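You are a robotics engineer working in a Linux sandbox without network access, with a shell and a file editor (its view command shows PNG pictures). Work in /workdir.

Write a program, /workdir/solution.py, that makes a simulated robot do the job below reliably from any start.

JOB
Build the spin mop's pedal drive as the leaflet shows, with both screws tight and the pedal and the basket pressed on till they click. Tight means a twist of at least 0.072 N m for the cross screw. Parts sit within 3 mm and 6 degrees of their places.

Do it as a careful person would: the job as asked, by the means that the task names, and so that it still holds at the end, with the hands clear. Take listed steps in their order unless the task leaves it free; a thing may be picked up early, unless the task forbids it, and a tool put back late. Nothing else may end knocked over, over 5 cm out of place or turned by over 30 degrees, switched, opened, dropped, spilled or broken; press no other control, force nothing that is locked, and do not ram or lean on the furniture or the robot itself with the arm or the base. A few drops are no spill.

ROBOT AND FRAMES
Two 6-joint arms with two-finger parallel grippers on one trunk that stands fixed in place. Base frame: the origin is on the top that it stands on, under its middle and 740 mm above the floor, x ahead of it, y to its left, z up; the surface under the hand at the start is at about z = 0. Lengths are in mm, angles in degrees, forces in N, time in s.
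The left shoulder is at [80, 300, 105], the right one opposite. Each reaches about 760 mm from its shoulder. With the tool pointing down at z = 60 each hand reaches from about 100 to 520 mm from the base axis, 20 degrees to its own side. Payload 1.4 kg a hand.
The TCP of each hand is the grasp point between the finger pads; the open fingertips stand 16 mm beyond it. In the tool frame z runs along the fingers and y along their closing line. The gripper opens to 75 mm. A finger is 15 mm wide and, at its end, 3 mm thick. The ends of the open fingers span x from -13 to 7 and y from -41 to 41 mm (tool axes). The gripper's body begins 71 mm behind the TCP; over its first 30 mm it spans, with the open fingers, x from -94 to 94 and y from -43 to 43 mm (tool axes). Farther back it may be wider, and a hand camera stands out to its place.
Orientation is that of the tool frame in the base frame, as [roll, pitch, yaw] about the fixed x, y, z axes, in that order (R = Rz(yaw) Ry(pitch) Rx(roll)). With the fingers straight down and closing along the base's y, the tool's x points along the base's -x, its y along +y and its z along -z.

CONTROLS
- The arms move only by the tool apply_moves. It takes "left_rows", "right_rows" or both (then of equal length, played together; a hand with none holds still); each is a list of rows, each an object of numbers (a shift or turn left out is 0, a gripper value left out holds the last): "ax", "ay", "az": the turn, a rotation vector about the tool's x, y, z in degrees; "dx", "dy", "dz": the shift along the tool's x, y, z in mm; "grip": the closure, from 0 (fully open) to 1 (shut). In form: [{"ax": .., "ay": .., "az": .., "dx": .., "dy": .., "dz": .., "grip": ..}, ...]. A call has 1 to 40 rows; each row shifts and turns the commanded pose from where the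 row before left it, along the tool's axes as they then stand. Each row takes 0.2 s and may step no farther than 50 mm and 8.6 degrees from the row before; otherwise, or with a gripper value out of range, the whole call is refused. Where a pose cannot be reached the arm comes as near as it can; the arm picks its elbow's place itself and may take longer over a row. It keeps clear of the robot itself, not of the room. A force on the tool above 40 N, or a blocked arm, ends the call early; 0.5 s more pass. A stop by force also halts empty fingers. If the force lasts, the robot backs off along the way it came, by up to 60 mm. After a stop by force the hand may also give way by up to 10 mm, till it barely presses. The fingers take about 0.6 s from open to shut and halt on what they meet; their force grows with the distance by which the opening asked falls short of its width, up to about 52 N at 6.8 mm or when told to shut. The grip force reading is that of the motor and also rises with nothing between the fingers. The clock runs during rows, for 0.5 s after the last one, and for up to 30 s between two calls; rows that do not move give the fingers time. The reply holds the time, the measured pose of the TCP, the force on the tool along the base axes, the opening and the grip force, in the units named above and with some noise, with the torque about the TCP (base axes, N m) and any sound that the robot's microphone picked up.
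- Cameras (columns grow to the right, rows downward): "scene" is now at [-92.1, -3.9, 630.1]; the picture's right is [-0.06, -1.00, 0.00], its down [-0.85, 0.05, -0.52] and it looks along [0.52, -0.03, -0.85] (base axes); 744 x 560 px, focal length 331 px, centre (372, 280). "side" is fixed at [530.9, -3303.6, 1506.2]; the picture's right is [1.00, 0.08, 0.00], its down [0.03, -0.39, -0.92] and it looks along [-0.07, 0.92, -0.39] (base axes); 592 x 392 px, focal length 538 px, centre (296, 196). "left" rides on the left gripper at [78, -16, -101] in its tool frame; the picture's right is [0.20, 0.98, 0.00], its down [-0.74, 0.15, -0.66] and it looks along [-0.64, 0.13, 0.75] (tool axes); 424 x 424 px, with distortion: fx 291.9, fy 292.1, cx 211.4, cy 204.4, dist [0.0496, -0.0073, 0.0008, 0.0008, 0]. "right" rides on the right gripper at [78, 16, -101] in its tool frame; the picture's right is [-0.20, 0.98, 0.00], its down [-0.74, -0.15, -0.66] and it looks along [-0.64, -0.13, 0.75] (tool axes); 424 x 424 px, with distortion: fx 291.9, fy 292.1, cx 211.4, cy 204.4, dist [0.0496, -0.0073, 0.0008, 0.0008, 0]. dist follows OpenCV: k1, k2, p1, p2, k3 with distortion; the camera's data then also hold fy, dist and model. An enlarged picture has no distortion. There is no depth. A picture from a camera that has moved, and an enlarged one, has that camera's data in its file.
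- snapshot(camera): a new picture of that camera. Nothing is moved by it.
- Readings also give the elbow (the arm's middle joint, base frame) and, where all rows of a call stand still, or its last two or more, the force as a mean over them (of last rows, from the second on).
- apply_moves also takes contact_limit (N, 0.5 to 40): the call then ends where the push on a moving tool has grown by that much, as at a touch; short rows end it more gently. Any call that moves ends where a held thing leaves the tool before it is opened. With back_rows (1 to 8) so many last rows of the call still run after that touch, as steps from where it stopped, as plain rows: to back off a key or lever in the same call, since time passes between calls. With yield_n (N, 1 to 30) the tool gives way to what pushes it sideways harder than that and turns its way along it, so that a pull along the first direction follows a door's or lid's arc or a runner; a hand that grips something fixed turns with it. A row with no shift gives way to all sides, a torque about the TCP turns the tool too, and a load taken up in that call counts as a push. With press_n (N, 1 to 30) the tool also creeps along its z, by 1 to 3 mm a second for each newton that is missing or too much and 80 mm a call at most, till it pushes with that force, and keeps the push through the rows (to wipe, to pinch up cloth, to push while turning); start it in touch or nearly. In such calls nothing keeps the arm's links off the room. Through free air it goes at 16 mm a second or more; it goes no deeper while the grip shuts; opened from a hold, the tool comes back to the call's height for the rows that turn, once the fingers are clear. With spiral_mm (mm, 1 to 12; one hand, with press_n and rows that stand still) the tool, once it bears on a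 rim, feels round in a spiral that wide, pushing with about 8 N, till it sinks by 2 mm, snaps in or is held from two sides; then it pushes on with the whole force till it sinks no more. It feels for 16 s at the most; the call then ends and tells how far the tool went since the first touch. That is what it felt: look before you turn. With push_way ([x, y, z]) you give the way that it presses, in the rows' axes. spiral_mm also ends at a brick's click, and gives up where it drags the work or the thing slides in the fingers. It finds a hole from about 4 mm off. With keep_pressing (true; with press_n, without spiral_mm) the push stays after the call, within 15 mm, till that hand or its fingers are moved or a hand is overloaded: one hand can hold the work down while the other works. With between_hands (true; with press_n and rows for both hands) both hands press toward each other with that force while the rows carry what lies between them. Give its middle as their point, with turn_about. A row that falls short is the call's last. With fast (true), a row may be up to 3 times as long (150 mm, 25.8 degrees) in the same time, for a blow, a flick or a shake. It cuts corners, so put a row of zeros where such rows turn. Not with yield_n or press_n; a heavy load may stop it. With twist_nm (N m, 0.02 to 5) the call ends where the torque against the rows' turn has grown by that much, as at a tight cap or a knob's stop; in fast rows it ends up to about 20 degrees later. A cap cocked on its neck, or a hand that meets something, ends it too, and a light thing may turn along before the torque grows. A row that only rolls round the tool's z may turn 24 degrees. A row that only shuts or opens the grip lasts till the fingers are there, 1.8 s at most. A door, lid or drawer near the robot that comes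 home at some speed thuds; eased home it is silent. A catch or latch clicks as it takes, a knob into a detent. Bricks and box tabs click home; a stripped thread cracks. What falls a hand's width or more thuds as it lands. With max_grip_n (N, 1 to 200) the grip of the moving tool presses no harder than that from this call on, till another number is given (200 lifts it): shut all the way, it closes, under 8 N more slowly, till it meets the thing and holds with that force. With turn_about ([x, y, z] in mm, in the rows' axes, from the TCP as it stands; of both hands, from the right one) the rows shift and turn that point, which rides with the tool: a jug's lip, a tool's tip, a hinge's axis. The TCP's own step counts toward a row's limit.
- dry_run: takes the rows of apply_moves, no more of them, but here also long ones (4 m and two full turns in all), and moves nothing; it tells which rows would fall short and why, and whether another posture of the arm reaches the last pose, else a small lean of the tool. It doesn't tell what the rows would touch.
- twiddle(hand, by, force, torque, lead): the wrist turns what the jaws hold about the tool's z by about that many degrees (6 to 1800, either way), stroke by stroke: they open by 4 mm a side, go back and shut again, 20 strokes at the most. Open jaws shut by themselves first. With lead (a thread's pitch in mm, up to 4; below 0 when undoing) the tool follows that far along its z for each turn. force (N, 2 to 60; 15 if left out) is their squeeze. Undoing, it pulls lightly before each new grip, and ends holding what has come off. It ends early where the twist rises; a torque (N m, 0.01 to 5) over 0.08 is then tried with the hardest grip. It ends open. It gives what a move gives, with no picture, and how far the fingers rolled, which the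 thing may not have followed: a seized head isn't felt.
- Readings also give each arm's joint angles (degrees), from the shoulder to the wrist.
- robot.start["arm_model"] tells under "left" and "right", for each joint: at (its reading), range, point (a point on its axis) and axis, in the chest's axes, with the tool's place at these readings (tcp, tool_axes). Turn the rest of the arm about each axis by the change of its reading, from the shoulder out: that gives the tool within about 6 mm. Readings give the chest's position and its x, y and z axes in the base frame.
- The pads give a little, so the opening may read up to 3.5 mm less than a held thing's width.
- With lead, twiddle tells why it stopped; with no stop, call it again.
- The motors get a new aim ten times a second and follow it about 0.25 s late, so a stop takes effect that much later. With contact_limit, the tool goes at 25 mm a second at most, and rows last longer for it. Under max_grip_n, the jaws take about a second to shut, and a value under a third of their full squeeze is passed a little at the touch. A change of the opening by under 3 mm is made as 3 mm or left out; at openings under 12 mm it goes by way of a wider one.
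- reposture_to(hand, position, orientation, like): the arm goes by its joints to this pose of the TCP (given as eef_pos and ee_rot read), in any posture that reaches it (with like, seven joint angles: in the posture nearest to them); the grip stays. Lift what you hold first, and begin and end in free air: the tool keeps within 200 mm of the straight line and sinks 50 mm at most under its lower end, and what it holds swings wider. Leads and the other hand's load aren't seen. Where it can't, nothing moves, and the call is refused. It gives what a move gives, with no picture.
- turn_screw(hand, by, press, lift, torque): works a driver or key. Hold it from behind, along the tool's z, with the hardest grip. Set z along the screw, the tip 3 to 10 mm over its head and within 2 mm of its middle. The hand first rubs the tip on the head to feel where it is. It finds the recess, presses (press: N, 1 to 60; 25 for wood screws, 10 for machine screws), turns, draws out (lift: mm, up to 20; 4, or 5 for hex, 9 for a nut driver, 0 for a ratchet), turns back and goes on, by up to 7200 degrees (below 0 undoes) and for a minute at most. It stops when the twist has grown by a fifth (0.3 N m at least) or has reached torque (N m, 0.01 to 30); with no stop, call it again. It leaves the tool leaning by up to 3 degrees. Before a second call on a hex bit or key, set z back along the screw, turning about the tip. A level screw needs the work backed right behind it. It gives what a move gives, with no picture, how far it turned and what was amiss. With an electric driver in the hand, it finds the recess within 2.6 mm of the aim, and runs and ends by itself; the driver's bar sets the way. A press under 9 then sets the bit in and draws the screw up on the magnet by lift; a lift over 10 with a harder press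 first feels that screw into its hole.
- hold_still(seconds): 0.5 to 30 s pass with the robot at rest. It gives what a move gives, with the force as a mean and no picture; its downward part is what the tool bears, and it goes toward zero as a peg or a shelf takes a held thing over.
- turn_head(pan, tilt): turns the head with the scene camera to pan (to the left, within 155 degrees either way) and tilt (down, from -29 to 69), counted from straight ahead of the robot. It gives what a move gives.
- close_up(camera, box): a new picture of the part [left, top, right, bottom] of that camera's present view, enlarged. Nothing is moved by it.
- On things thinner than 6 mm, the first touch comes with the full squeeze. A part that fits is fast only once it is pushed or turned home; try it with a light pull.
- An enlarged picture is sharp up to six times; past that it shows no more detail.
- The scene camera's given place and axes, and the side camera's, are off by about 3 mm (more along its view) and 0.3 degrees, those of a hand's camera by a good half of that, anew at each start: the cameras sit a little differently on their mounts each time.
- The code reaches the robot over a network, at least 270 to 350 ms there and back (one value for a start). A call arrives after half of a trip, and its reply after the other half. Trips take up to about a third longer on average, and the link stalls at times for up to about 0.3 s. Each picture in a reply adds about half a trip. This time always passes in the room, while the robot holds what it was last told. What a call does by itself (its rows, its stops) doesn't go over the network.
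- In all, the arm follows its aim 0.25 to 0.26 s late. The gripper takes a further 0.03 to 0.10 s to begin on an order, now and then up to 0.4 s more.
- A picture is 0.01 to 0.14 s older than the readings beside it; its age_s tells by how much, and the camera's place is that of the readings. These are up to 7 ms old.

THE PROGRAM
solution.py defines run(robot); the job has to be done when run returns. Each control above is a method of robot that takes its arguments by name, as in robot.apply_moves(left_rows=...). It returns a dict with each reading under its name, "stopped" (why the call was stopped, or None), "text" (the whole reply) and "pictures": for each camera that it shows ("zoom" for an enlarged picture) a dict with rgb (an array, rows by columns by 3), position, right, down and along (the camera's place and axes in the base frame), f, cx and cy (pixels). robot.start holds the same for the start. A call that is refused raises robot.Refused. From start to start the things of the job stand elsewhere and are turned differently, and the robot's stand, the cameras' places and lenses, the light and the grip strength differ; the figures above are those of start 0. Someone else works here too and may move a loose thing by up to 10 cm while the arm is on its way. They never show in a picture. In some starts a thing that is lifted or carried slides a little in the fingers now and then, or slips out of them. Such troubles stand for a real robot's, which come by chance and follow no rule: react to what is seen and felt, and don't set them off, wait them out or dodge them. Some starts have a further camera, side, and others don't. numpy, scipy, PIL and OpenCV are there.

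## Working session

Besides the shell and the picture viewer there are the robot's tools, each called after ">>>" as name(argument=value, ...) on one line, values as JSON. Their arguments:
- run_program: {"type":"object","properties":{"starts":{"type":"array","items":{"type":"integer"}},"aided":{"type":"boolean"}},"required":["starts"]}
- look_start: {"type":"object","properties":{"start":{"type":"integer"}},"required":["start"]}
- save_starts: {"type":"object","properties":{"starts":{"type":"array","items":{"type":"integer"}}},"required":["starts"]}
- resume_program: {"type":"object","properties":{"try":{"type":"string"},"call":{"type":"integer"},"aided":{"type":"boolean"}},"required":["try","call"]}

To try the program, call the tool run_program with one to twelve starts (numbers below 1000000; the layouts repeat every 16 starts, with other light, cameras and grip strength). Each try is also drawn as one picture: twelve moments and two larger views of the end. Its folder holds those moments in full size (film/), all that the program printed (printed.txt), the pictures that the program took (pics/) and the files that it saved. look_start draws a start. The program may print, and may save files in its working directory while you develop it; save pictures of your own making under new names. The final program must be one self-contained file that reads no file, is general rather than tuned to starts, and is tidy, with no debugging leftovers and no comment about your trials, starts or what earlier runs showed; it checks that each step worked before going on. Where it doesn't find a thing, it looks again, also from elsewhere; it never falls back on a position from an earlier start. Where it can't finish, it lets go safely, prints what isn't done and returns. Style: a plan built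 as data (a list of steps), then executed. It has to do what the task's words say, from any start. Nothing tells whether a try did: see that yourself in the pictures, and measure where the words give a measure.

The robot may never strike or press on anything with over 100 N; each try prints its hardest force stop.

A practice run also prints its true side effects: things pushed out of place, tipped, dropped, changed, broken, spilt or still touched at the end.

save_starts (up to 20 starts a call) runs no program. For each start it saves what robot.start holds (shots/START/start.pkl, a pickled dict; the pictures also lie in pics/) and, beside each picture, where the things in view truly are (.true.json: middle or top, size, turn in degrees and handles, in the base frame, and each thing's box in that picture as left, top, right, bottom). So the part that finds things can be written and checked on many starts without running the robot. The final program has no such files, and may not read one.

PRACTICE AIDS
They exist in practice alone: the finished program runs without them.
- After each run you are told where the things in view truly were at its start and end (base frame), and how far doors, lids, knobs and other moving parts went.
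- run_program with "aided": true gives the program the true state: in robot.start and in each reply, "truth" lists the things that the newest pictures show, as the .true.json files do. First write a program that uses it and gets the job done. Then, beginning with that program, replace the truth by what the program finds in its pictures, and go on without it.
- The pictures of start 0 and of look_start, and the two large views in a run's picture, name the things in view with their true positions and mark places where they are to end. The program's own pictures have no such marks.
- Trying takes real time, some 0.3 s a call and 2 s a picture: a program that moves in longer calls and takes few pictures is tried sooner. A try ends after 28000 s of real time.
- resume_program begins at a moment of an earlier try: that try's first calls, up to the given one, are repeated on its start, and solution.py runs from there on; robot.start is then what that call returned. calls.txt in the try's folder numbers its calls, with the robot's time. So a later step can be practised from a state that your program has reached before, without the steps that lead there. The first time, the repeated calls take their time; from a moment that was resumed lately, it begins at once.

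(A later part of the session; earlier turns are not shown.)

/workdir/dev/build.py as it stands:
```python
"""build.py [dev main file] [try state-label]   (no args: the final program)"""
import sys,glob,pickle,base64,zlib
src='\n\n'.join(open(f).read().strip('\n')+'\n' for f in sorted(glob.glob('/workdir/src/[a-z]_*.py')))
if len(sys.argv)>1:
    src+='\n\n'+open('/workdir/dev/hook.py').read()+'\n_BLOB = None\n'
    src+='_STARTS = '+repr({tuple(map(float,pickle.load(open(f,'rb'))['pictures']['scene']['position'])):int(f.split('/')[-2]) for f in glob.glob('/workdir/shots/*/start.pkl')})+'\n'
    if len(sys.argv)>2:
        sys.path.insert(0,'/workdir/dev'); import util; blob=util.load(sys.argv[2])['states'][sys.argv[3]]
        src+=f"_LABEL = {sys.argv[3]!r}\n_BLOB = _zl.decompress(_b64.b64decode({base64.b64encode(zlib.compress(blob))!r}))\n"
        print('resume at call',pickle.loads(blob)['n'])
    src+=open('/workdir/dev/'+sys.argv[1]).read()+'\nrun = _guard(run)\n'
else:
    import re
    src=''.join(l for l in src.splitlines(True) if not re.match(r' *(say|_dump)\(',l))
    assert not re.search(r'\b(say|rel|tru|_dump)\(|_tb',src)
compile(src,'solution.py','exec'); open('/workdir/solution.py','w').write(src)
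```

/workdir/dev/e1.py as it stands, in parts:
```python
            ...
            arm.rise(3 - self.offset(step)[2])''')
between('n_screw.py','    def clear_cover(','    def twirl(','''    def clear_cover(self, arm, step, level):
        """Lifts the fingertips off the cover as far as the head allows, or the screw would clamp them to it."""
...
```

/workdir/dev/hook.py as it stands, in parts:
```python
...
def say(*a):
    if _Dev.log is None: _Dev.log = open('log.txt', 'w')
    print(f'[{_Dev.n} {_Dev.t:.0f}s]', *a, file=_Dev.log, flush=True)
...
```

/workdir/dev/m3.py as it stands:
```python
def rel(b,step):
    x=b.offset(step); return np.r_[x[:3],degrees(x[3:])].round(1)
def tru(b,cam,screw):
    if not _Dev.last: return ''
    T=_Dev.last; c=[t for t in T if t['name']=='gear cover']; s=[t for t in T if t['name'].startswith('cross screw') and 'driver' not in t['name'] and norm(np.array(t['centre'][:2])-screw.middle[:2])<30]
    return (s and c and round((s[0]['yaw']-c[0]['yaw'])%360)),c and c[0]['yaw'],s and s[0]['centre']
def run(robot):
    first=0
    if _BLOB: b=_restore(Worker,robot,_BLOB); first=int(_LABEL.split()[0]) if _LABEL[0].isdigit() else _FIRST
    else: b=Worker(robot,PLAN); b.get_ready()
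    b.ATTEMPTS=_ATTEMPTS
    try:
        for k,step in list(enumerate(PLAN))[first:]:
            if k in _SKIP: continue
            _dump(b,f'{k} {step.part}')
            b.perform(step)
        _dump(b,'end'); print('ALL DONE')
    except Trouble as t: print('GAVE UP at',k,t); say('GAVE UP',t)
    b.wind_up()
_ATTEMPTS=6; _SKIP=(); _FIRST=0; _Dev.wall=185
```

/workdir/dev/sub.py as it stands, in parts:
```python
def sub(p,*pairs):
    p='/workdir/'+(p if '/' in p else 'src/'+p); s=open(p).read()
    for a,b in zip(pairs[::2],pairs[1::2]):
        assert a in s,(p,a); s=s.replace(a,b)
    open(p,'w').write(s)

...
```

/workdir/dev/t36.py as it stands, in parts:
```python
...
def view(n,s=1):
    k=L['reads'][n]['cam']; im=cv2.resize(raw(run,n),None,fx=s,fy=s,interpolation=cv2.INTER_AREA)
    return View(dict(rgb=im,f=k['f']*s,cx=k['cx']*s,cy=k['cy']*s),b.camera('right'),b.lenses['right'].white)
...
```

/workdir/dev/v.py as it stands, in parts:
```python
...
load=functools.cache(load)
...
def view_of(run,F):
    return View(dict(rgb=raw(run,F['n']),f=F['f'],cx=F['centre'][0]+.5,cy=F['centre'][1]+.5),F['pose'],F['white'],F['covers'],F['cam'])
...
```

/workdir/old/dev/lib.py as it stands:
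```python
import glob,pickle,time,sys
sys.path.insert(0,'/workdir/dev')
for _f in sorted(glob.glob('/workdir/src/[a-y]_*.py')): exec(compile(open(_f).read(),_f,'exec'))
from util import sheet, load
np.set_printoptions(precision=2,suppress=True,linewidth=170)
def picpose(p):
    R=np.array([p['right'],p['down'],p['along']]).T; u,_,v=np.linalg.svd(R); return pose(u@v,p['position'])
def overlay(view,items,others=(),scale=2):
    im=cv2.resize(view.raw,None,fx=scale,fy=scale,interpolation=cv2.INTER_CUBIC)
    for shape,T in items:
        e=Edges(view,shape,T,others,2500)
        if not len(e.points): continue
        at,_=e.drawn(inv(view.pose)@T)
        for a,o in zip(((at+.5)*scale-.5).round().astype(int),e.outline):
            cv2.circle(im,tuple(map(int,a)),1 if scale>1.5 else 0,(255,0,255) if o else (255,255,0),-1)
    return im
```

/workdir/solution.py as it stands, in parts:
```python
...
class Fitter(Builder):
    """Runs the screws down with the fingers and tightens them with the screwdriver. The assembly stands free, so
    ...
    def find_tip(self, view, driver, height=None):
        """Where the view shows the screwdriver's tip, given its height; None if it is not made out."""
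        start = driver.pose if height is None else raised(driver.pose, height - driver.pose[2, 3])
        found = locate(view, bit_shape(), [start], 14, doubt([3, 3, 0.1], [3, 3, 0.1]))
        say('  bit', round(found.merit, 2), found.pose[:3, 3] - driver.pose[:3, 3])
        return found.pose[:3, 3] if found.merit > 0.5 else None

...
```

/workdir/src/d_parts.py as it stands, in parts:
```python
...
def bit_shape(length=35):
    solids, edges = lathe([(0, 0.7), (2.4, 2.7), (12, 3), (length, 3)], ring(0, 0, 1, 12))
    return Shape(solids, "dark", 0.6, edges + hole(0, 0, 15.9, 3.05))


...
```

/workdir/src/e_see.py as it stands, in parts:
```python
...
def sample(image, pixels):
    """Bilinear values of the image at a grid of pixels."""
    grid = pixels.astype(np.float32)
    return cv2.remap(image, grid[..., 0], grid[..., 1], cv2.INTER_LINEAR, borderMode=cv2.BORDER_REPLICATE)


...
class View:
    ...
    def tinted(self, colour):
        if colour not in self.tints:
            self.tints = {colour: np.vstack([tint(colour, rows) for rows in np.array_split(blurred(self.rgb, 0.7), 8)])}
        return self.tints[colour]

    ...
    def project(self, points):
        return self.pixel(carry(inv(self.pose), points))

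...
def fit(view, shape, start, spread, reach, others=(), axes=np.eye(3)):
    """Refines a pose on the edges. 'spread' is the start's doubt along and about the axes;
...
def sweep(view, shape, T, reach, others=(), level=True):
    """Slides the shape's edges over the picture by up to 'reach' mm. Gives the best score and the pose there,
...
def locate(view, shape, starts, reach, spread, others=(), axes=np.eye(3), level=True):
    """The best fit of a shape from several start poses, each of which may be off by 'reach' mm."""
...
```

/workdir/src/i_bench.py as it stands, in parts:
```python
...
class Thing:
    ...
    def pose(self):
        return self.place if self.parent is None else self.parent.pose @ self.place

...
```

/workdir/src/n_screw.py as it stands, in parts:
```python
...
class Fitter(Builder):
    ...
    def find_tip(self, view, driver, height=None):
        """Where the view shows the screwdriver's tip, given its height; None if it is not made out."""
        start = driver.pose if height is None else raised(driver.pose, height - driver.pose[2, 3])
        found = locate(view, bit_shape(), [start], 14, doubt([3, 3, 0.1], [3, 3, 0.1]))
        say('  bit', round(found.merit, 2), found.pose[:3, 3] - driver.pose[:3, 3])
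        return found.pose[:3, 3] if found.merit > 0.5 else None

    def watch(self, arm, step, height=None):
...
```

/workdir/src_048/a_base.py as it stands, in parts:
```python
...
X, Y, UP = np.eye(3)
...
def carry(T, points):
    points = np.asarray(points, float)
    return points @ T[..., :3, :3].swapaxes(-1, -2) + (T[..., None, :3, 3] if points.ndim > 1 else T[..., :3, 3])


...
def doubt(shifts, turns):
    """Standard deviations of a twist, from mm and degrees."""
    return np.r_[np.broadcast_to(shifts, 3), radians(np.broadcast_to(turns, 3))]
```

View /workdir/pics/a.png

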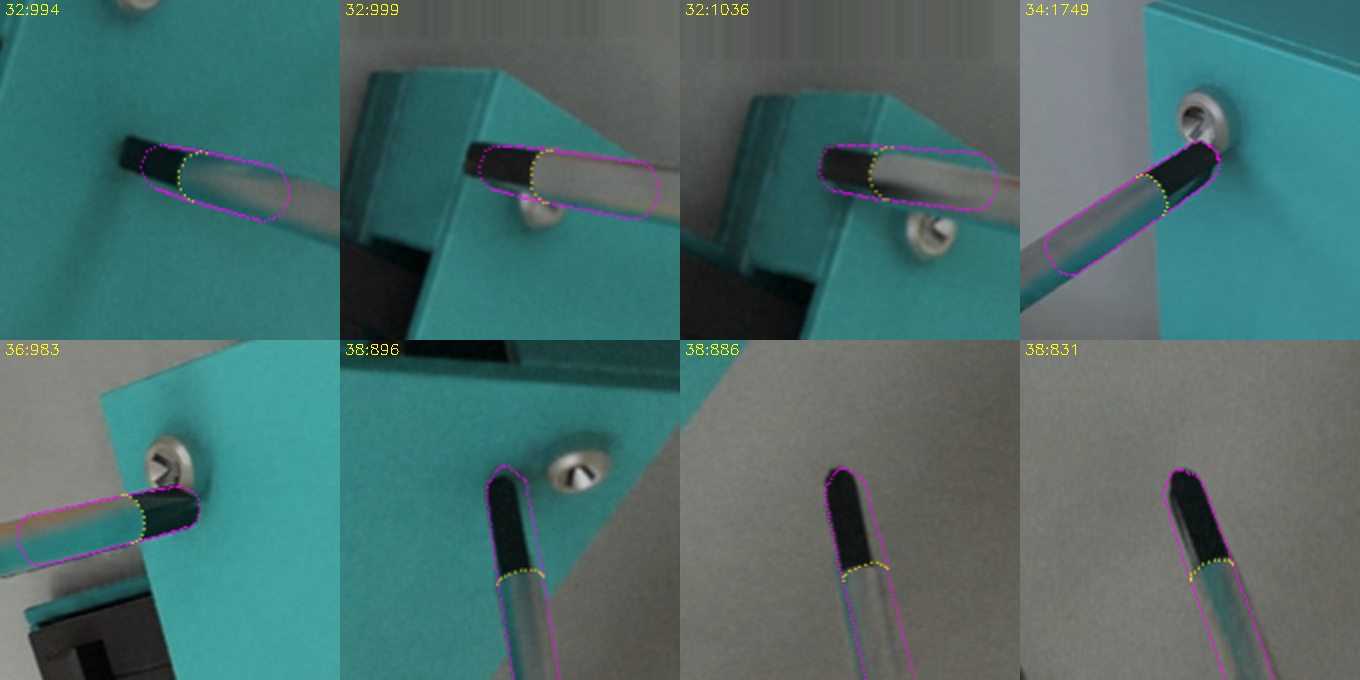

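```bash
cd /workdir/dev && python - <<'E'
from sub import *
sub('n_screw.py','''        found = locate(view, bit_shape(), [start], 14, doubt([3, 3, 0.1], [3, 3, 0.1]))
        say('  bit', round(found.merit, 2), found.pose[:3, 3] - driver.pose[:3, 3])
        return found.pose[:3, 3] if found.merit > 0.5 else None
''','''        bit = bit_shape()
        found = fit(view, bit, sweep(view, bit, start, 14)[1], doubt([3, 3, 0.1], [3, 3, 0.1]), 1.5)
        dark = sample(view.tinted(bit.colour), view.project(carry(found.pose, np.outer(range(4, 13), UP)))[None]).mean()
        say('  bit', round(found.merit, 2), found.pose[:3, 3] - driver.pose[:3, 3], dark)
        return found.pose[:3, 3] if found.merit > 0.4 and dark > 0.6 else None
''')
E
cd .. && cat src/k_hand.py src/l_hand.py
```

```text
# ---------------------------------------------------------------- choosing how to hold a thing

@dataclass
class Hold:
    """A way to move a thing: the arm, the grasp, the tool's pose in the thing's frame and the thing's pose at the end."""
    cost: float
    arm: Arm = None
    grasp: Grasp = None
    tool: np.ndarray = None
    goal: np.ndarray = None


def cheapest(holds):
    return min(holds, key=lambda hold: hold.cost, default=Hold(np.inf))


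def backed_off(thing, tools, height):
    """The tool's poses, drawn back along the fingers till their tips are so high over the thing."""
    top = carry(thing.pose, thing.kind.shape.corners)[:, 2].max()
    return tools @ shift(z=np.maximum(top + height - carry(tools, FINGERTIP)[..., 2], 0) / np.minimum(tools[..., 2, 2], -0.3))


def awkward(arm, tools, others):
    """The cost of working at these poses, from which the tool must also get to the other ones."""
    q = arm.joints_for(tools)
    return strain(q) + 0.3 * strain(arm.joints_for(others)) + 2 * lean_of(tools @ pose(DOWN)) ** 2 + np.fmax(q[..., 1] - 0.9, 0)


def goal_costs(arm, goals, grasp, which, lift):
    """The cost of letting a thing down to each goal, and of swinging it there, with each of these poses of a grasp."""
    swung = (goals[..., None, :, :] @ (spin(angle) @ grasp.poses[which]) for angle in radians(grasp.swings[::2]))
    return np.mean([awkward(arm, tools, raised(tools, lift)) for tools in swung], axis=0)


class Chooser(Mover):
    """Weighs the ways in which the hands could take a thing and set it down."""
    GAP, LET_GO, DETOUR = 5.0, 2.0, 4.0

    def crowded(self, arm, obstacles, tools, others, width):
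        """The cost of having little room at these poses and on the way to the other ones."""
        ends = arm.joints_for(tools), arm.joints_for(others)
        room = np.min([self.room(arm, obstacles, ends[0] + share * (ends[1] - ends[0]), width) for share in (0, 0.4, 1)], axis=0)
        return np.where(room > -7, np.exp(-np.maximum(room, -7) / 2.5), np.inf)

    def pick_costs(self, arm, thing, grasp):
        """The cost of each of the grasp's poses; those that are askew or near one that has failed cost more."""
        tools = thing.pose @ grasp.poses
        looks = backed_off(thing, tools, 30)
        costs = grasp.cost + awkward(arm, tools, looks) + 4 * np.abs(grasp.poses[:, 2, 1]) + 8 * np.abs(tools[:, 2, 1])
        can = np.isfinite(costs)
        if can.any():
            costs[can] += self.crowded(arm, self.obstacles(arm, thing), tools[can], looks[can], grasp.width + 2 * self.GAP)
        for hand, tool in thing.tried:
            costs += 3 * (hand == arm.hand) * np.exp(-(norm(to_twist(inv(tool) @ tools)[:, 3:], axis=1) / 0.6) ** 2)
        return costs

    def ways(self, thing, grasps):
        """For each arm and grasp, the cost of taking the thing with each pose. A thing in a hand can only stay as it is held."""
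        if not isinstance(thing.parent, Arm):
            return {(arm, grasp): self.pick_costs(arm, thing, grasp) for arm in self.arms.values() for grasp in grasps}
        held = [replace(grasp) for grasp in grasps if grasp.width == thing.parent.grasp.width]
        for grasp in held:
            grasp.poses = inv(thing.place)[None]
        return {(thing.parent, grasp): np.zeros(1) for grasp in held}

    def best_hold(self, arm, thing, grasp, pick_costs, goals, lift):
        """The arm's cheapest way to take the thing and to let it down by 'lift' mm to one of the goals."""
        can, best = np.flatnonzero(np.isfinite(pick_costs)), Hold(np.inf)
        costs = pick_costs[can] + goal_costs(arm, goals, grasp, can, lift)
        order = np.argsort(costs, axis=None)[:min(np.isfinite(costs).sum(), 1500)]
        obstacles = self.obstacles(arm, thing)
        for first in range(0, len(order), 100):
            i, j = np.unravel_index(order[first:first + 100], costs.shape)
            if costs[i[0], j[0]] > best.cost:
                break
            tools = goals[i] @ spin(radians(grasp.swings))[:, None] @ grasp.poses[can[j]]
            total = costs[i, j] + self.crowded(arm, obstacles, tools, raised(tools, lift), grasp.width + 2 * self.LET_GO).max(0)
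            k = np.argmin(total)
            if total[k] < best.cost:
                best = Hold(total[k], arm, grasp, grasp.poses[can[j[k]]], goals[i[k]])
        return best

    def choose_hold(self, thing, goals, lift, grasp):
        return cheapest(self.best_hold(arm, thing, way, costs, goals, lift) for (arm, way), costs in self.ways(thing, [grasp]).items())

    def room_at(self, thing, spots, *but):
        """The room that the thing would have around it if it lay at these poses."""
        cell, corner = 5.0, np.array([-100.0, -700.0])
        grid = np.dstack([np.dstack(np.indices((180, 280))) * cell + corner, np.full((180, 280), 20.0)])
        rooms = self.obstacles(self.arms["left"], thing, *but).room(grid, 0, over_table=False)
        i, j = np.moveaxis(((carry(spots, thing.kind.footprint)[..., :2] - corner) / cell).round().clip(0, [179, 279]).astype(int), -1, 0)
        return rooms[i, j].min(-1)

    def free_spots(self, thing, turns):
        """Poses in which the thing could lie on the table clear of all else, and the room that it would have there."""
        lying = pose(at=-carry(thing.kind.lie, thing.kind.shape.centre) * [1, 1, 0]) @ thing.kind.lie
        x, y = (axis.ravel() for axis in np.mgrid[140:480:20, -440:441:20])
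        spots = (shift(x, y)[:, None] @ spin(np.linspace(0, 2 * pi, turns, endpoint=False)) @ lying).reshape(-1, 4, 4)
        room = self.room_at(thing, spots)
        return spots[room > 22], room[room > 22]

    def choose_relay(self, thing, goals, lift, last):
        """The best hold for laying the thing down on the table somewhere, from where the grasp 'last' takes it to a goal."""
        spots, room = self.free_spots(thing, 4 if last.yaws is ANY_WAY else 18)
        some = self.dice.permutation(len(spots))[:1200]
        spots, room, start = spots[some], room[some], (thing.place, thing.parent, thing.spot)
        picks = self.ways(thing, thing.kind.grasps)

        def costs_at_spots(arm, grasp, before):
            few = np.argsort(before)[:24]
            tools = spots[:, None] @ grasp.poses[few]
            return (awkward(arm, tools, raised(tools, 40)) + before[few]).min(1)

        costs = np.min([costs_at_spots(*way, before) for way, before in picks.items()], axis=0) + np.exp(2 - room / 15)
        costs += np.min([costs_at_spots(arm, last, goal_costs(arm, goals, last, ..., lift).min(0)) for arm in self.arms.values()], axis=0)
        holds, tried, thing.tried = [], thing.tried, []
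        for spot in spots[np.argsort(costs)[:min(20, np.isfinite(costs).sum())]]:
            holds.append(cheapest(self.best_hold(arm, thing, grasp, before, spot[None], 40) for (arm, grasp), before in picks.items()))
            thing.put(spot)
            holds[-1].cost += self.choose_hold(thing, goals, lift, last).cost + self.DETOUR
            thing.place, thing.parent, thing.spot = start
        thing.tried = tried
        return cheapest(holds)
# ---------------------------------------------------------------- taking and setting down

class Lost(Trouble):
    """A thing is not where it was thought to be."""

    def __init__(self, thing):
        super().__init__(f"the {thing.name} is not where it was seen")
        self.thing = thing


class Missing(Trouble):
    """A thing was not found in any view."""


class Handler(Chooser):
    """Picks things up and brings them somewhere."""
    IN_HAND, ASTRAY = doubt([1.2, 0.5, 1.0], [1.5, 3, 3]), doubt([2, 2, 2], 4)

    def in_sight(self, arm, thing, tool):
        """The share of the thing's edges that the hand's camera would have in sight with the tool at this pose."""
        lens = self.lenses[arm.hand]
        lens.pose = tool @ self.model.mount(arm.hand)
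        others = [(fingers(arm.width), tool)] + ([(arm.load.kind.shape, tool @ arm.load.place)] if arm.load else [])
        others += [(rider.kind.shape, rider.pose) for rider in self.known(thing) if rider.root is thing]
        return Edges(lens, thing.kind.shape, thing.pose, others, 100).share

    def peephole(self, arm, thing, tool):
        """A posture near this pose of the tool from which the camera sees the thing past the load."""
        angles = np.arange(12) * pi / 6
        tools = np.concatenate([[tool]] + [shift(far * cos(angles), far * sin(angles), 4) @ tool for far in (40, 80, 120, 160)])
        q = arm.joints_for(tools)
        if self.in_sight(arm, thing, tool) > 0.25:
            return q[0]
        can = np.flatnonzero(np.isfinite(strain(q)))
        can = can[self.room(arm, self.obstacles(arm), q[can], arm.width, arm.load) > 6] if len(can) else can
        return q[max(can, default=0, key=lambda k: min(self.in_sight(arm, thing, tools[k]), 0.4) - norm(tools[k] - tool) / 1000)]

    def see(self, arm, thing, reach):
        """Looks at a thing on the table, unless the fingers or their load hide it."""
        if self.in_sight(arm, thing, arm.pose) > 0.2 and not any(self.sight(arm.hand, thing, far) for far in (reach, 2 * reach + 6)):
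            raise Lost(thing)

    def see_spring(self, view):
        """Finds how the spring lies on its rest, and how its coil is turned."""
        spring, rest = self.things["spring"], self.things["rest"]
        others, rolls = self.hiding(view, spring, spring.middle), radians(np.arange(0, 360, 24))
        starts = rest.pose @ shift(x=np.array([-1, 1])[:, None], z=SPRING_ON_REST) @ spin(rolls, 1)
        found = max((fit(view, spring_shape(), T, doubt([0.6, 0.2, 0.2], [0.5, 8, 1]), 0.6, others, rest.pose[:3, :3])
                     for T in starts.reshape(-1, 4, 4)), key=lambda f: f.merit)
        place = inv(rest.pose) @ found.pose
        say('spring', found.merit, place[:3, 3], degrees(np.arctan2(place[0, 2], place[2, 2])))
        if found.merit < 0.4:
            raise Lost(spring)
        spring.kind.shape, spring.place = spring_shape(np.arctan2(place[0, 2], place[2, 2])), shift(np.clip(place[0, 3], -1, 1), 0, SPRING_ON_REST)

    def see_before_pick(self, arm, thing, reach):
        self.see(arm, thing.root, reach)
        if thing.parent:
            view = self.picture(arm.hand, thing.middle, thing.kind.shape.radius + 6)
            if thing.parent.name == "rest":
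                self.see_spring(view)
            elif not self.sight_rider(view, thing, [thing.pose], 3, self.ASTRAY):
                raise Lost(thing)

    def see_load(self, arm):
        """Finds how the load sits in the fingers."""
        thing = arm.load
        for reach, spread in ((3, self.IN_HAND), (10, 4 * self.IN_HAND)):
            view = self.picture(arm.hand, thing.middle, thing.kind.shape.radius + reach + 3)
            if arm.grips and self.sight_rider(view, thing, [thing.pose], reach, spread):
                return
        arm.check_grip()

    def reach_for(self, thing, hold):
        """Brings the open fingers around the thing. Fingertips that are to be near the table feel their way down to it."""
        arm, grasp = hold.arm, hold.grasp
        pinch, width = carry(inv(hold.tool), grasp.centre), grasp.width + 2 * self.GAP
        self.acquaint(arm)
        thing.tried.append((arm.hand, thing.pose @ hold.tool))
        if (thing.pose @ hold.tool)[2, 0] < -0.45:
            self.travel(arm, self.vantage(arm, thing.middle, (170, 220)), width)
            self.see_before_pick(arm, thing, 12)
        self.travel(arm, arm.joints_for(backed_off(thing, thing.pose @ hold.tool, 30)), width, ALL_ROUND @ thing.pose @ hold.tool)
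        self.see_before_pick(arm, thing, 12)
        arm.hover(thing.pose @ hold.tool, 14)
        self.see_before_pick(arm, thing, 4)
        target = thing.pose @ hold.tool
        arm.settle(target, pinch, within=0.6)
        if isinstance(grasp, LowGrasp):
            arm.sink(raised(target, -6), pinch, 1.0)
        else:
            arm.sink(target, pinch)
        arm.relax()
        say('pick miss', carry(inv(target) @ arm.pose, pinch) - pinch)

    def seize(self, thing, hold):
        arm, grasp = hold.arm, hold.grasp
        self.reach_for(thing, hold)
        if thing.home is None:
            thing.home = thing.kind.resting(thing.pose)
        arm.grasp = grasp
        arm.set_fingers(0, grasp.force)
        say('closed', arm.width)
        if not arm.grips:
            self.withdraw(arm, thing, self.GAP)
            raise Trouble(f"the fingers missed the {thing.name}")
        held = inv(arm.pose) @ thing.pose
        twist = to_twist(held @ hold.tool)[3:] * [0, 1, 0]
        arm.load = thing
        thing.put(pose(at=carry(held, grasp.centre) * [1, 0, 1]) @ from_twist(np.r_[0, 0, 0, twist])
                  @ pose(at=-carry(inv(hold.tool), grasp.centre)) @ inv(hold.tool), arm)

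    def pick(self, thing, hold):
        if hold.arm.load is not thing:
            self.seize(thing, hold)
            hold.arm.line(raised(hold.arm.pose, 25), 8)
            self.see_load(hold.arm)

    def withdraw(self, arm, thing, gap):
        arm.relax()
        arm.set_fingers(arm.grasp.width + 2 * gap)
        arm.rise(12)
        arm.line(backed_off(thing, arm.pose, 25), 6)

    def let_go(self, arm, parent):
        thing, arm.load = arm.load, None
        thing.put(inv(parent.pose) @ thing.pose if parent else thing.kind.resting(thing.pose), parent)
        self.withdraw(arm, thing, self.LET_GO)

    def lay_down(self, arm, place):
        thing = arm.load
        self.travel(arm, arm.joints_for(raised(place, 40) @ inv(thing.place)), then=ALL_ROUND @ place @ inv(thing.place))
        self.see_load(arm)
        arm.hover(place @ inv(thing.place), 9)
        arm.sink(raised(place, -4) @ inv(thing.place), np.zeros(3), 1.0)
        self.let_go(arm, None)
        thing.tried.clear()
        self.see(arm, thing, 8)

    def put_aside(self, arm):
        """Lays the load on the handiest free place of the table."""
        thing = arm.load
        spots, room = self.free_spots(thing, 18)
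        tools = spots @ inv(thing.place)
        costs = awkward(arm, tools, raised(tools, 40)) + np.exp(2 - room / 15) + norm(spots[:, :3, 3] - thing.middle, axis=1) / 300
        few = np.argsort(costs)[:min(200, np.isfinite(costs).sum())]
        if not len(few):
            raise Trouble(f"there is no room to lay the {thing.name} down")
        costs = costs[few] + self.crowded(arm, self.obstacles(arm), tools[few], raised(tools[few], 40), arm.width + 2 * self.LET_GO)
        tried = list(thing.tried)
        self.lay_down(arm, spots[few[np.argmin(costs)]])
        thing.tried = tried

    def stand_up(self, thing):
        """Sets a toppled thing down so nearly upright that it rights itself."""
        upward = Rotation.from_rotvec(unit(np.cross(thing.pose[:3, 2], UP)) * (lean_of(thing.pose) - radians(22))).as_matrix()
        spots = self.dice.permutation(self.free_spots(thing, 12)[0])[:800]
        grasp = replace(thing.kind.grasps[0], depth=6.3, tilts=(50, -50, 57, -57, 64, -64, 70, -70))
        hold = self.choose_hold(thing, spots @ pose(upward @ thing.pose[:3, :3], 6 * UP), 40, grasp)
        say('stand up', hold.cost)
        if hold.arm is None:
            raise Trouble(f"no hand can stand the {thing.name} up")
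        self.pick(thing, hold)
        self.lay_down(hold.arm, hold.goal)

    def fetch(self, thing, goals, lift, grasp):
        """Takes the thing in a hand so that it can get to one of the goals, by way of the table if need be."""
        if thing.askew and lean_of(thing.pose @ inv(thing.kind.lie)) > radians(60):
            self.stand_up(thing)
        relays = 0
        for _ in range(20):
            hold = self.choose_hold(thing, goals, lift, grasp)
            relay = self.choose_relay(thing, goals, lift, grasp) if hold.cost > thing.kind.patience and relays < 2 else Hold(np.inf)
            say(thing.name, 'direct', hold.cost, 'relay', relay.cost)
            if hold.arm is None and relay.cost == np.inf:
                break
            with suppress(Barred):
                self.pick(thing, cheapest([hold, relay]))
                if hold.cost <= relay.cost:
                    return hold
                self.lay_down(relay.arm, relay.goal)
                relays += 1
        raise Trouble(f"no hand can bring the {thing.name} to its place")
```

```bash
cd /workdir && cat src/i_bench.py
```

```text
# ---------------------------------------------------------------- knowing where things are

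@dataclass(eq=False)
class Thing:
    """'place' is its pose on the table, or in its parent (a thing or a hand) while it rides on that; None while it is not known.
    'home' is where it was first picked up, and 'tried' lists the holds that were tried on it since it was last laid down.
    'met' tells whether it was ever seen, 'wound' how far it has been screwed in, and 'fast' whether it was heard or felt to go home."""
    name: str
    kind: Kind
    place: np.ndarray = None
    parent: object = None
    spot: int = None
    home: np.ndarray = None
    met: bool = False
    wound: float = 0.0
    fast: bool = False
    tried: list = field(default_factory=list)

    @property
    def root(self):
        """The thing that bears it, or it itself."""
        return self.parent.root if isinstance(self.parent, Thing) else self

    @property
    def pose(self):
        return self.place if self.parent is None else self.parent.pose @ self.place

    @property
    def middle(self):
        return carry(self.pose, self.kind.shape.centre)

    @property
    def askew(self):
        """Whether it has toppled, or leans or lies on something by mishap."""
        off = to_twist(inv(self.kind.resting(self.pose)) @ self.pose)
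        return not self.parent and (norm(off[3:]) > radians(6) or norm(off[:3]) > 9)

    def turned(self, axis, most, step=2.0):
        """Its pose, and those turned about an axis through its middle by up to 'most' degrees either way."""
        angles = radians(np.arange(0, most + 0.1, step))
        turns = pose(Rotation.from_rotvec(np.outer(np.r_[angles, -angles[1:]], axis)).as_matrix())
        return pose(at=self.middle) @ turns @ pose(at=-self.middle) @ self.pose

    def put(self, place, parent=None):
        self.place, self.parent, self.spot = place, parent, None


def peaks(image, most, floor):
    """The rows and columns of an image's highest local maxima."""
    found = np.argwhere((image == cv2.dilate(image, np.ones((9, 9), np.uint8))) & (image > floor))
    return found[np.argsort(-image[tuple(found.T)])][:most]


def paint(mask, view, points):
    """Fills the outline that the points have in the view."""
    ahead = carry(inv(view.pose), points)
    ahead = ahead[ahead[:, 2] > 10]
    if len(ahead) > 2:
        cv2.fillConvexPoly(mask, cv2.convexHull(view.pixel(ahead).clip(-2e4, 2e4).round().astype(np.int32)), 1)


class Bench:
    """The robot's arms and cameras, and what they have found out about the things on the table.
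    A fit needs the merit GOOD to bear out a thing where it is expected, and SURE to find it elsewhere."""
    GOOD, SURE = 0.6, 0.72

    def __init__(self, robot):
        self.robot, self.model, self.clutter = robot, Calibration(robot.start), Clutter()
        self.arms = {hand: Arm(robot, hand, self.model) for hand in SIDES}
        self.lenses = {name: View(robot.start["pictures"][name], np.eye(4)) for name in ("scene", *SIDES)}
        table = kinds()
        self.things = {name: Thing(name, table[name.rstrip(" 12")]) for name in (
            "leaflet", "housing", "cover", "basket", "white gear", "yellow gear", "spindle", "bar", "pedal", "screwdriver",
            "block", "rest", "spring", "screw 1", "screw 2")}
        self.things["spring"].put(shift(z=SPRING_ON_REST), self.things["rest"])

    def known(self, *but):
        return [thing for thing in self.things.values() if thing.place is not None and thing.root.place is not None and thing not in but]

    def other(self, arm):
        return next(other for other in self.arms.values() if other is not arm)

    def obstacles(self, arm, *but, planned=True):
        """What is in the way of an arm, with the other arm where it is planned to be or where it now is."""
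        other = self.other(arm)
        frames = self.model.frames(other.hand, other.q[None] if not planned else FOLDED[None] if other.station is None else other.station)
        centres, radii = arm_balls(frames)
        balls = gripper_balls(other.hand, other.width)[-21:]
        centres = np.concatenate([centres, carry(frames[-1], np.r_[balls[:, :3], [[-8, 0, -10], [-30, 0, -45]]])], 1)
        placed = [(thing.kind.blocks, thing.pose) for thing in self.known(arm.load, *but)] + [(KEEP_OUT, np.eye(4))]
        return Obstacles(placed, (np.concatenate(centres), np.tile(np.r_[radii, balls[:, 3], 45, 55], len(centres))), self.clutter)

    # ------------------------------------------------------------ taking pictures

    def camera(self, name):
        arm = self.arms.get(name)
        return self.model.camera(name, arm.q, arm.slack) if arm else self.model.camera(name)

    def viewed(self, name, picture):
        where = self.camera(name)
        clouds = [cloud for hand, arm in self.arms.items() if hand != name for cloud in arm_outlines(arm.frames, hand, arm.width)]
        clouds += [solid.corners for solid in MAST]
        return View(picture, where, self.lenses[name].white, [carry(inv(where), cloud) for cloud in clouds], name)

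    def zoomed(self, name, corner, size):
        box = np.r_[corner, corner + size].round(2).tolist()
        return self.robot.close_up(camera=name, box=box)["pictures"]["zoom"]

    def picture(self, name, centre=None, radius=None):
        """A view of a ball around this centre, as near as the camera has it, or all that the camera sees."""
        lens = self.lenses[name]
        size, middle = lens.size.astype(float), lens.size / 2
        if centre is not None:
            lens.pose = self.camera(name)
            middle, reach = lens.ball(centre, radius)
            size *= np.clip(2 * reach / size.min(), 1 / 6, 1)
        return self.viewed(name, self.zoomed(name, np.clip(middle - size / 2, 0, lens.size - size), size))

    def overview(self):
        """The scene camera's whole view, at twice the size."""
        half = self.lenses["scene"].size / 2
        tiles = [[self.zoomed("scene", half * [i, j], half) for i in (0, 1)] for j in (0, 1)]
        return self.viewed("scene", dict(tiles[0][0], rgb=np.vstack([np.hstack([t["rgb"] for t in row]) for row in tiles])))

    def hiding(self, view, thing, at):
        """The shapes that may stand between the camera and a thing near this point."""
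        eye, others = view.pose[:3, 3], []
        way = unit(at - eye)
        for other in self.known(thing):
            along = (other.middle - eye) @ way
            aside = norm(other.middle - eye - along * way)
            if aside < other.kind.shape.radius + thing.kind.shape.radius and along < norm(at - eye) + 100:
                others.append((other.kind.shape, other.pose))
        arm = self.arms.get(view.camera)
        return others + ([(fingers(arm.width), arm.pose)] if arm else [])

    # ------------------------------------------------------------ looking at things whose place is roughly known

    def fitted(self, view, thing, starts, reach, spread):
        held = isinstance(thing.parent, Arm)
        others = self.hiding(view, thing, carry(starts[0], thing.kind.shape.centre))
        axes = thing.parent.pose[:3, :3] if thing.parent else np.eye(3)
        return locate(view, thing.kind.shape, starts, reach, spread, others, axes, level=not held)

    def best_twin(self, thing, found):
        """The best of the fits that are whole teeth apart."""
        kind, others = thing.kind, self.hiding(found.view, thing, carry(found.pose, thing.kind.shape.centre))
        twins = [fit(found.view, kind.shape, found.pose @ spin(k * kind.period / kind.twins), doubt(0.3, 0.5), 0, others)
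                 for k in range(1, kind.twins)]
        return max([found] + twins, key=lambda f: f.edges)

    def note(self, thing, found):
        """Takes in a fit of a thing that rests on the table."""
        frame = levelled(found.pose @ inv(thing.kind.lie))
        if thing.spot is None or np.abs(to_twist(inv(self.model.spot(thing.spot)) @ frame) * [1, 1, 0, 0, 0, 50]).max() > self.error(found.view.camera):
            thing.spot = self.model.new_spot(frame, 20)
        covariance = found.covariance(thing.kind.shape)
        arm = self.arms.get(found.view.camera)
        q, slack = (arm.q, arm.slack) if arm else (np.zeros(6), np.zeros(6))
        thing.place = self.model.add(Sighting(found.view.camera, q, slack, found.local, covariance, thing.spot, thing.kind.lie))
        thing.met, found.view.pose = True, self.camera(found.view.camera)
        for other in self.known(thing):
            if other.spot is not None:
                other.place = self.model.spot(other.spot) @ other.kind.lie

    def error(self, camera):
        """How far off, in mm, a thing may seem to this camera, by how well it is calibrated."""
        postures = len({tuple(s.q.round(1)) for s in self.model.sightings if s.camera == camera})
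        return 5 if camera == "scene" else (45, 22, 14, 10, 7)[min(postures, 4)]

    def is_level(self, thing, found):
        """Whether a fit has the thing lying on the table, for all that the camera can tell."""
        off, error = to_twist(inv(thing.kind.resting(found.pose)) @ found.pose), self.error(found.view.camera)
        return off @ np.linalg.solve(found.covariance(thing.kind.shape) + np.diag(doubt(error / 3, error / 6) ** 2), off) < 30

    def sight(self, camera, thing, reach=8, view=None):
        """Looks at a thing where it should rest on the table. Tells whether it is there."""
        view = view or self.picture(camera, thing.middle, thing.kind.shape.radius + reach + 4)
        if thing.askew:
            return self.sight_askew(view, thing, thing.turned(thing.pose[:3, 2], 8, 4), reach, self.GOOD)
        spread = doubt(max(2, reach / 3), [0.12 * reach + 0.5] * 2 + [3])
        fits = [self.fitted(view, thing, thing.turned(UP, 0.25 * reach), reach, spread)]
        if fits[0].merit < 0.8:
            fits += [self.fitted(view, thing, [fits[0].pose], 2, spread), self.fitted(view, thing, thing.turned(UP, 12, 3), reach + 10, spread)]
        best = max(fits, key=lambda f: f.merit)
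        if best.merit > self.GOOD and not self.is_level(thing, best):
            fits += [self.fitted(view, thing, [thing.kind.resting(best.pose), thing.pose], reach, doubt([4, 4, 0.3], [0.1, 0.1, 3]))]
        found = max(fits, key=lambda f: (f.merit + 0.04 * (f is fits[0])) * self.is_level(thing, f))
        moved = norm(carry(found.pose, thing.kind.shape.centre) - thing.middle) > reach + 4
        there = found.merit > max(self.GOOD, moved * self.SURE) and self.is_level(thing, found)
        if there and found.share > 0.2:
            self.note(thing, found)
        fallen = thing.home is not None and best.merit > 0.8
        return there or fallen and self.sight_askew(view, thing, [best.pose], 2, 0.8)

    def sight_askew(self, view, thing, starts, reach, least):
        """Looks at a thing that may lie anyhow. Tells whether it is there."""
        found = self.fitted(view, thing, starts, reach, doubt(10, 8))
        found = self.fitted(view, thing, found.pose @ spin(radians([0, -5, 5, -10, 10])), 2, doubt(3, 4))
        if found.merit > least and found.share > 0.3:
            thing.put(thing.kind.unrolled(self.best_twin(thing, found).pose))
        return found.merit > least and found.share > 0.3

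    def sight_rider(self, view, thing, starts, reach, spread):
        """Looks at a thing that is held or lies on another one, and takes over its pose there. Tells whether it is there."""
        found = self.fitted(view, thing, starts, reach, spread)
        if found.merit > self.GOOD:
            shape, start = thing.kind.shape, min(starts, key=lambda T: norm(to_twist(inv(T) @ found.pose) * [1, 1, 1, 50, 50, 50]))
            prior = np.linalg.inv(stiffness_of(shape, start, spread, thing.parent.pose[:3, :3]))
            step = prior @ np.linalg.solve(prior + found.covariance(shape), to_twist(inv(start) @ found.pose))
            thing.place = inv(thing.parent.pose) @ start @ from_twist(step)
        return found.merit > self.GOOD

    def find_mount(self, arm):
        """Finds where the hand's camera sits, from how it sees the fingers."""
        view = self.picture(arm.hand, arm.pose[:3, 3], arm.width / 2 + 22)
        found = locate(view, fingers(arm.width), [arm.pose], 6, doubt(3, 0.1), level=False)
        if found.outline > 0.3:
            eye = inv(found.local)[:3, 3]
            self.model.add_mount(arm.hand, eye + FINGERS_SEEM_NEARER * unit(eye))

    # ------------------------------------------------------------ searching

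    def silhouettes(self, view, *but):
        mask = np.zeros(view.raw.shape[:2], np.uint8)
        for thing in self.known(*but):
            for block in thing.kind.blocks[:1 if thing.name == "leaflet" else None]:
                paint(mask, view, carry(thing.pose, block.corners))
        return cv2.dilate(mask, np.ones((2 * int(view.f / 130) + 1,) * 2, np.uint8))

    def find_leaflet(self, view):
        """Finds the leaflet by its three rows of four teal drawings, and then by its outline. Tells whether it was found."""
        lines = norm(np.dstack(slopes(blurred(view.rgb[..., 1], 1.0))), axis=2) > 0.04 * view.rgb[..., 1] + view.grain
        drawn = np.minimum(*(blurred(mask.astype(np.float32), view.f / 70) for mask in (view.tinted("teal") > 0.25, lines)))
        inside = [(x, 0, z) for x in (-150, -50, 50, 150) for z in (48, 135, 210)]
        outside = [(x, 0, z) for x in (-150, -50, 50, 150) for z in (0, 275)] + [(x, 0, z) for x in (-225, 225) for z in (48, 135, 210)]
        x, y = (grid.ravel() for grid in np.mgrid[200:900:16, -700:700:16])
        yaws = np.arctan2(y, x) + np.arange(-1.6, 1.6, 0.1)[:, None] - pi / 2

        def scored(yaw):
            column, row = view.project(carry(flat(x, y, yaw) @ CARD, inside + outside)).clip(0, view.size - 1).astype(int).T
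            return np.sqrt(drawn[row[:12], column[:12]]).mean(0) - drawn[row[12:], column[12:]].mean(0)

        leaflet, scores = self.things["leaflet"], np.array([scored(yaw) for yaw in yaws])
        for _ in range(20):
            i, j = np.unravel_index(np.argmax(scores), scores.shape)
            starts = flat(x[j], y[j], yaws[i, j] + radians([0, -3, 3, -6, 6]))
            found = self.fitted(view, leaflet, starts, 15, doubt([9, 9, 1], [0.3, 0.3, 3]))
            if found.merit > 0.55 and found.share > 0.4:
                leaflet.put(levelled(found.pose))
                return True
            scores[(np.hypot(x - x[j], y - y[j]) < 40) & (np.abs(yaws - yaws[i, j]) < 0.25)] = -1
        return False

    def table_top(self, view, grid, pixels):
        """Which points of a level grid the view shows on the table: within the hull of the grey ground before the wall."""
        seen = view.shows(pixels) & (cv2.transform(grid, inv(self.things["leaflet"].pose)[1:2]) < 100)
        grey = cv2.erode((seen & (sample(view.strange, pixels) == 0)).astype(np.uint8), np.ones((5, 5)))
        _, labels, stats, _ = cv2.connectedComponentsWithStats(grey)
        hull, areas = np.zeros_like(grey), stats[:, cv2.CC_STAT_AREA] * (np.arange(len(stats)) > 0)
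        if areas.any():
            cv2.fillConvexPoly(hull, cv2.convexHull(cv2.findNonZero((areas > 0.2 * areas.max())[labels].astype(np.uint8))), 1)
        return seen & (hull > 0)

    def candidates(self, view, thing, *beneath):
        """Places where the view shows a patch of about the thing's colour and size, on the table or on the things 'beneath'."""
        shape = thing.kind.shape
        cell = max(1.5, shape.radius / 12)
        grid = np.stack(np.broadcast_arrays(*np.ogrid[-120:900:cell, -800:800:cell], carry(thing.kind.lie, shape.centre)[2]), -1, dtype=np.float32)
        pixels = view.pixel(cv2.transform(grid, inv(view.pose)[:3])).astype(np.float32)
        usable = self.table_top(view, grid, pixels) & (sample(self.silhouettes(view, thing, *beneath), pixels) == 0)
        patch = sample(view.tinted(shape.colour) if shape.colour else view.speckle, pixels)
        if thing.name == "basket":
            patch = np.maximum(patch - 0.35, sample(view.speckle, pixels))
        width = shape.radius / cell
        crowd = blurred(patch if shape.colour else np.maximum(patch, sample(view.strange, pixels)), 1.1 * width)
        lumps = blurred(patch * usable, 0.4 * width) - (0.8 if shape.colour else 1.5) * crowd
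        return [grid[i, j] for i, j in peaks(lumps * usable, 6, 0.03)]

    def stands_out(self, found, shape):
        """How much more the fitted outline of a metal thing is marked inside than the ground around it."""
        view, inside = found.view, np.zeros(found.view.raw.shape[:2], np.uint8)
        paint(inside, view, carry(found.pose, shape.corners))
        apart = cv2.distanceTransform(1 - inside, cv2.DIST_L2, 3) * found.local[2, 3] / view.f
        marks = norm(np.dstack(slopes(blurred(view.rgb, 1.0))), axis=2) / (view.rgb.mean(2) + 0.1) > 0.04 + 2 * view.grain
        return marks[inside > 0].mean() - 3 * (marks | (view.strange > 0))[(apart > 2.5) & (apart < 6)].mean()

    def search(self, view, thing):
        """Looks for a thing all over the view, and at the likely places closely. Tells whether it was found."""
        kind, metal = thing.kind, thing.kind.shape.colour is None
        turns = spin(np.linspace(0, kind.period, int(kind.period / radians(15 if metal else 5)) + 1, endpoint=False))
        centre = carry(kind.lie, max(kind.shape.solids or [kind.shape], key=lambda bulk: bulk.radius).centre) * [1, 1, 0]
        for point in self.candidates(view, thing):
            rough = self.fitted(view.around(point, 1.9 * kind.shape.radius), thing, shift(*point[:2]) @ turns @ pose(at=-centre) @ kind.lie,
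                                0.4 * kind.shape.radius, doubt([4, 4, 1], [0.4, 0.4, 4]))
            if rough.merit < (0.4 if metal else 0.55):
                continue
            middle = carry(rough.pose, kind.shape.centre)
            near = self.picture(view.camera, middle, 1.3 * kind.shape.radius + 10)
            starts = shift(*middle) @ (turns if metal else turns[:1]) @ shift(*-middle) @ rough.pose
            thing.put(rough.pose)
            found = self.fitted(near, thing, starts, 4, doubt([3, 3, 1.5], [0.6, 0.6, 4]))
            if found.share > 0.4 and found.merit > self.SURE and (not metal or found.merit + self.stands_out(found, kind.shape) > 1.25):
                thing.put(found.pose)
                self.note(thing, self.best_twin(thing, found))
                return True
            thing.put(None)
        return False

    def search_askew(self, view, thing):
        """Looks for a coloured thing that has fallen on another one or has toppled."""
        kind, shape, period = thing.kind, thing.kind.shape, thing.kind.period / thing.kind.twins
        heading, lean, yaw = np.array([(heading, lean, yaw) for lean in radians(kind.leans) for heading in np.linspace(0, 2 * pi, 2 + int(lean / 0.06))[1:]
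                                       for yaw in np.arange(0, period, min(period / 2, radians(12)))]).T
        poses = pose(turn(2, heading) @ turn(0, lean) @ turn(2, yaw - heading) @ kind.lie[:3, :3]) @ pose(at=-shape.centre)
        heights = 10 - carry(poses, shape.corners)[..., 2:].min(1)
        unlike = [other for other in self.known() if other.kind.shape.colour != shape.colour and other.name != "leaflet"]
        for point in self.candidates(view, thing, *unlike)[:3]:
            near = self.picture(view.camera, point, 1.5 * shape.radius + 15)
            if self.sight_askew(near, thing, pose(at=near.on_level(near.project(point), heights)) @ poses, 0.4 * shape.radius, self.SURE):
                return

    def search_on_cover(self, view, thing):
        """Looks for a metal thing that lies on the cover, or leans in one of its holes."""
        cover, kind = self.things["cover"], thing.kind
        if cover.place is None or cover.parent or not view.is_near(cover.middle):
            return
        pixels = view.project(carry(cover.pose, np.stack(np.broadcast_arrays(*np.ogrid[-85:86, -46:47], COVER_TOP), -1)))
        bare = 1 - np.maximum(view.tinted("teal"), view.tinted("red"))
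        bare[self.silhouettes(view, thing, *(other for other in self.known() if other.kind.shape.colour or other.parent is not cover)) > 0] = 0
        poses = (spin(radians(np.arange(0, 360, 15)))[:, None] @ spin(-radians(kind.leans), 1)).reshape(-1, 4, 4) @ pose(kind.lie[:3, :3])
        level, centred = cover.pose[2, 3] + COVER_TOP + 4.3, pose(at=-kind.shape.centre)
        for i, j in peaks(blurred(sample(bare, pixels) * view.shows(pixels), 4), 4, 0.25):
            point = view.on_level(pixels[i, j], level)
            near = self.picture(view.camera, point, 30)
            fits = [self.fitted(near, thing, some, 6, doubt([3, 3, 1.5], 6)) for some in np.array_split(pose(at=point) @ poses @ centred, 6)]
            found = max(fits, key=lambda f: f.merit * (f.share > 0.7))
            if found.merit > 0.65 and found.share > 0.7:
                middle = near.on_level(near.project(carry(found.pose, kind.shape.centre)), level)
                return thing.put(inv(cover.pose) @ kind.unrolled(pose(found.pose[:3, :3], middle) @ centred), cover)

    def has_gone(self, view, thing):
        """Whether the thing's place is in plain view, and it is not there."""
        shown = Edges(view, thing.kind.shape, thing.pose, self.hiding(view, thing, thing.middle)).share
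        return view.is_near(thing.middle) and shown > 0.35 and not self.sight(view.camera, thing, 6)

    def survey(self, view):
        """Checks the loose things that the view should show, searches for the missing ones and maps the rest."""
        if self.things["leaflet"].place is None and not self.find_leaflet(view):
            return
        loose = [thing for thing in self.things.values() if not thing.parent and thing.name != "leaflet"]
        for thing in loose:
            if thing.place is not None and self.has_gone(view, thing):
                thing.put(None)
        for thing in loose:
            if thing.place is None and not self.search(view, thing) and thing.met:
                (self.search_askew if thing.kind.shape.colour else self.search_on_cover)(view, thing)
        self.clutter.update(view, view.strange, self.silhouettes(view))
```

```bash
cd /workdir/dev && cat > t82.py <<'E'
from v import *
import lib
lib.say=print
run='048_start32'; L=load(run); F=[F for F in L['fits'] if F['n']==987][-1]
class D: pose=dict(F['others'])['screwdriver']
print(Fitter.find_tip(None,view_of(run,F),D))
E
python t82.py; cd .. && sed -i 's/_Dev.wall=185/_Dev.wall=150/' dev/m3.py && python dev/build.py m3.py && tail -5 solution.py
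```

```text
  bit 0.68 [-1.62 -0.97 -0.  ] 1.0
[310.67 -84.81  49.78]
    except Trouble as t: print('GAVE UP at',k,t); say('GAVE UP',t)
    b.wind_up()
_ATTEMPTS=6; _SKIP=(); _FIRST=0; _Dev.wall=150

run = _guard(run)
```

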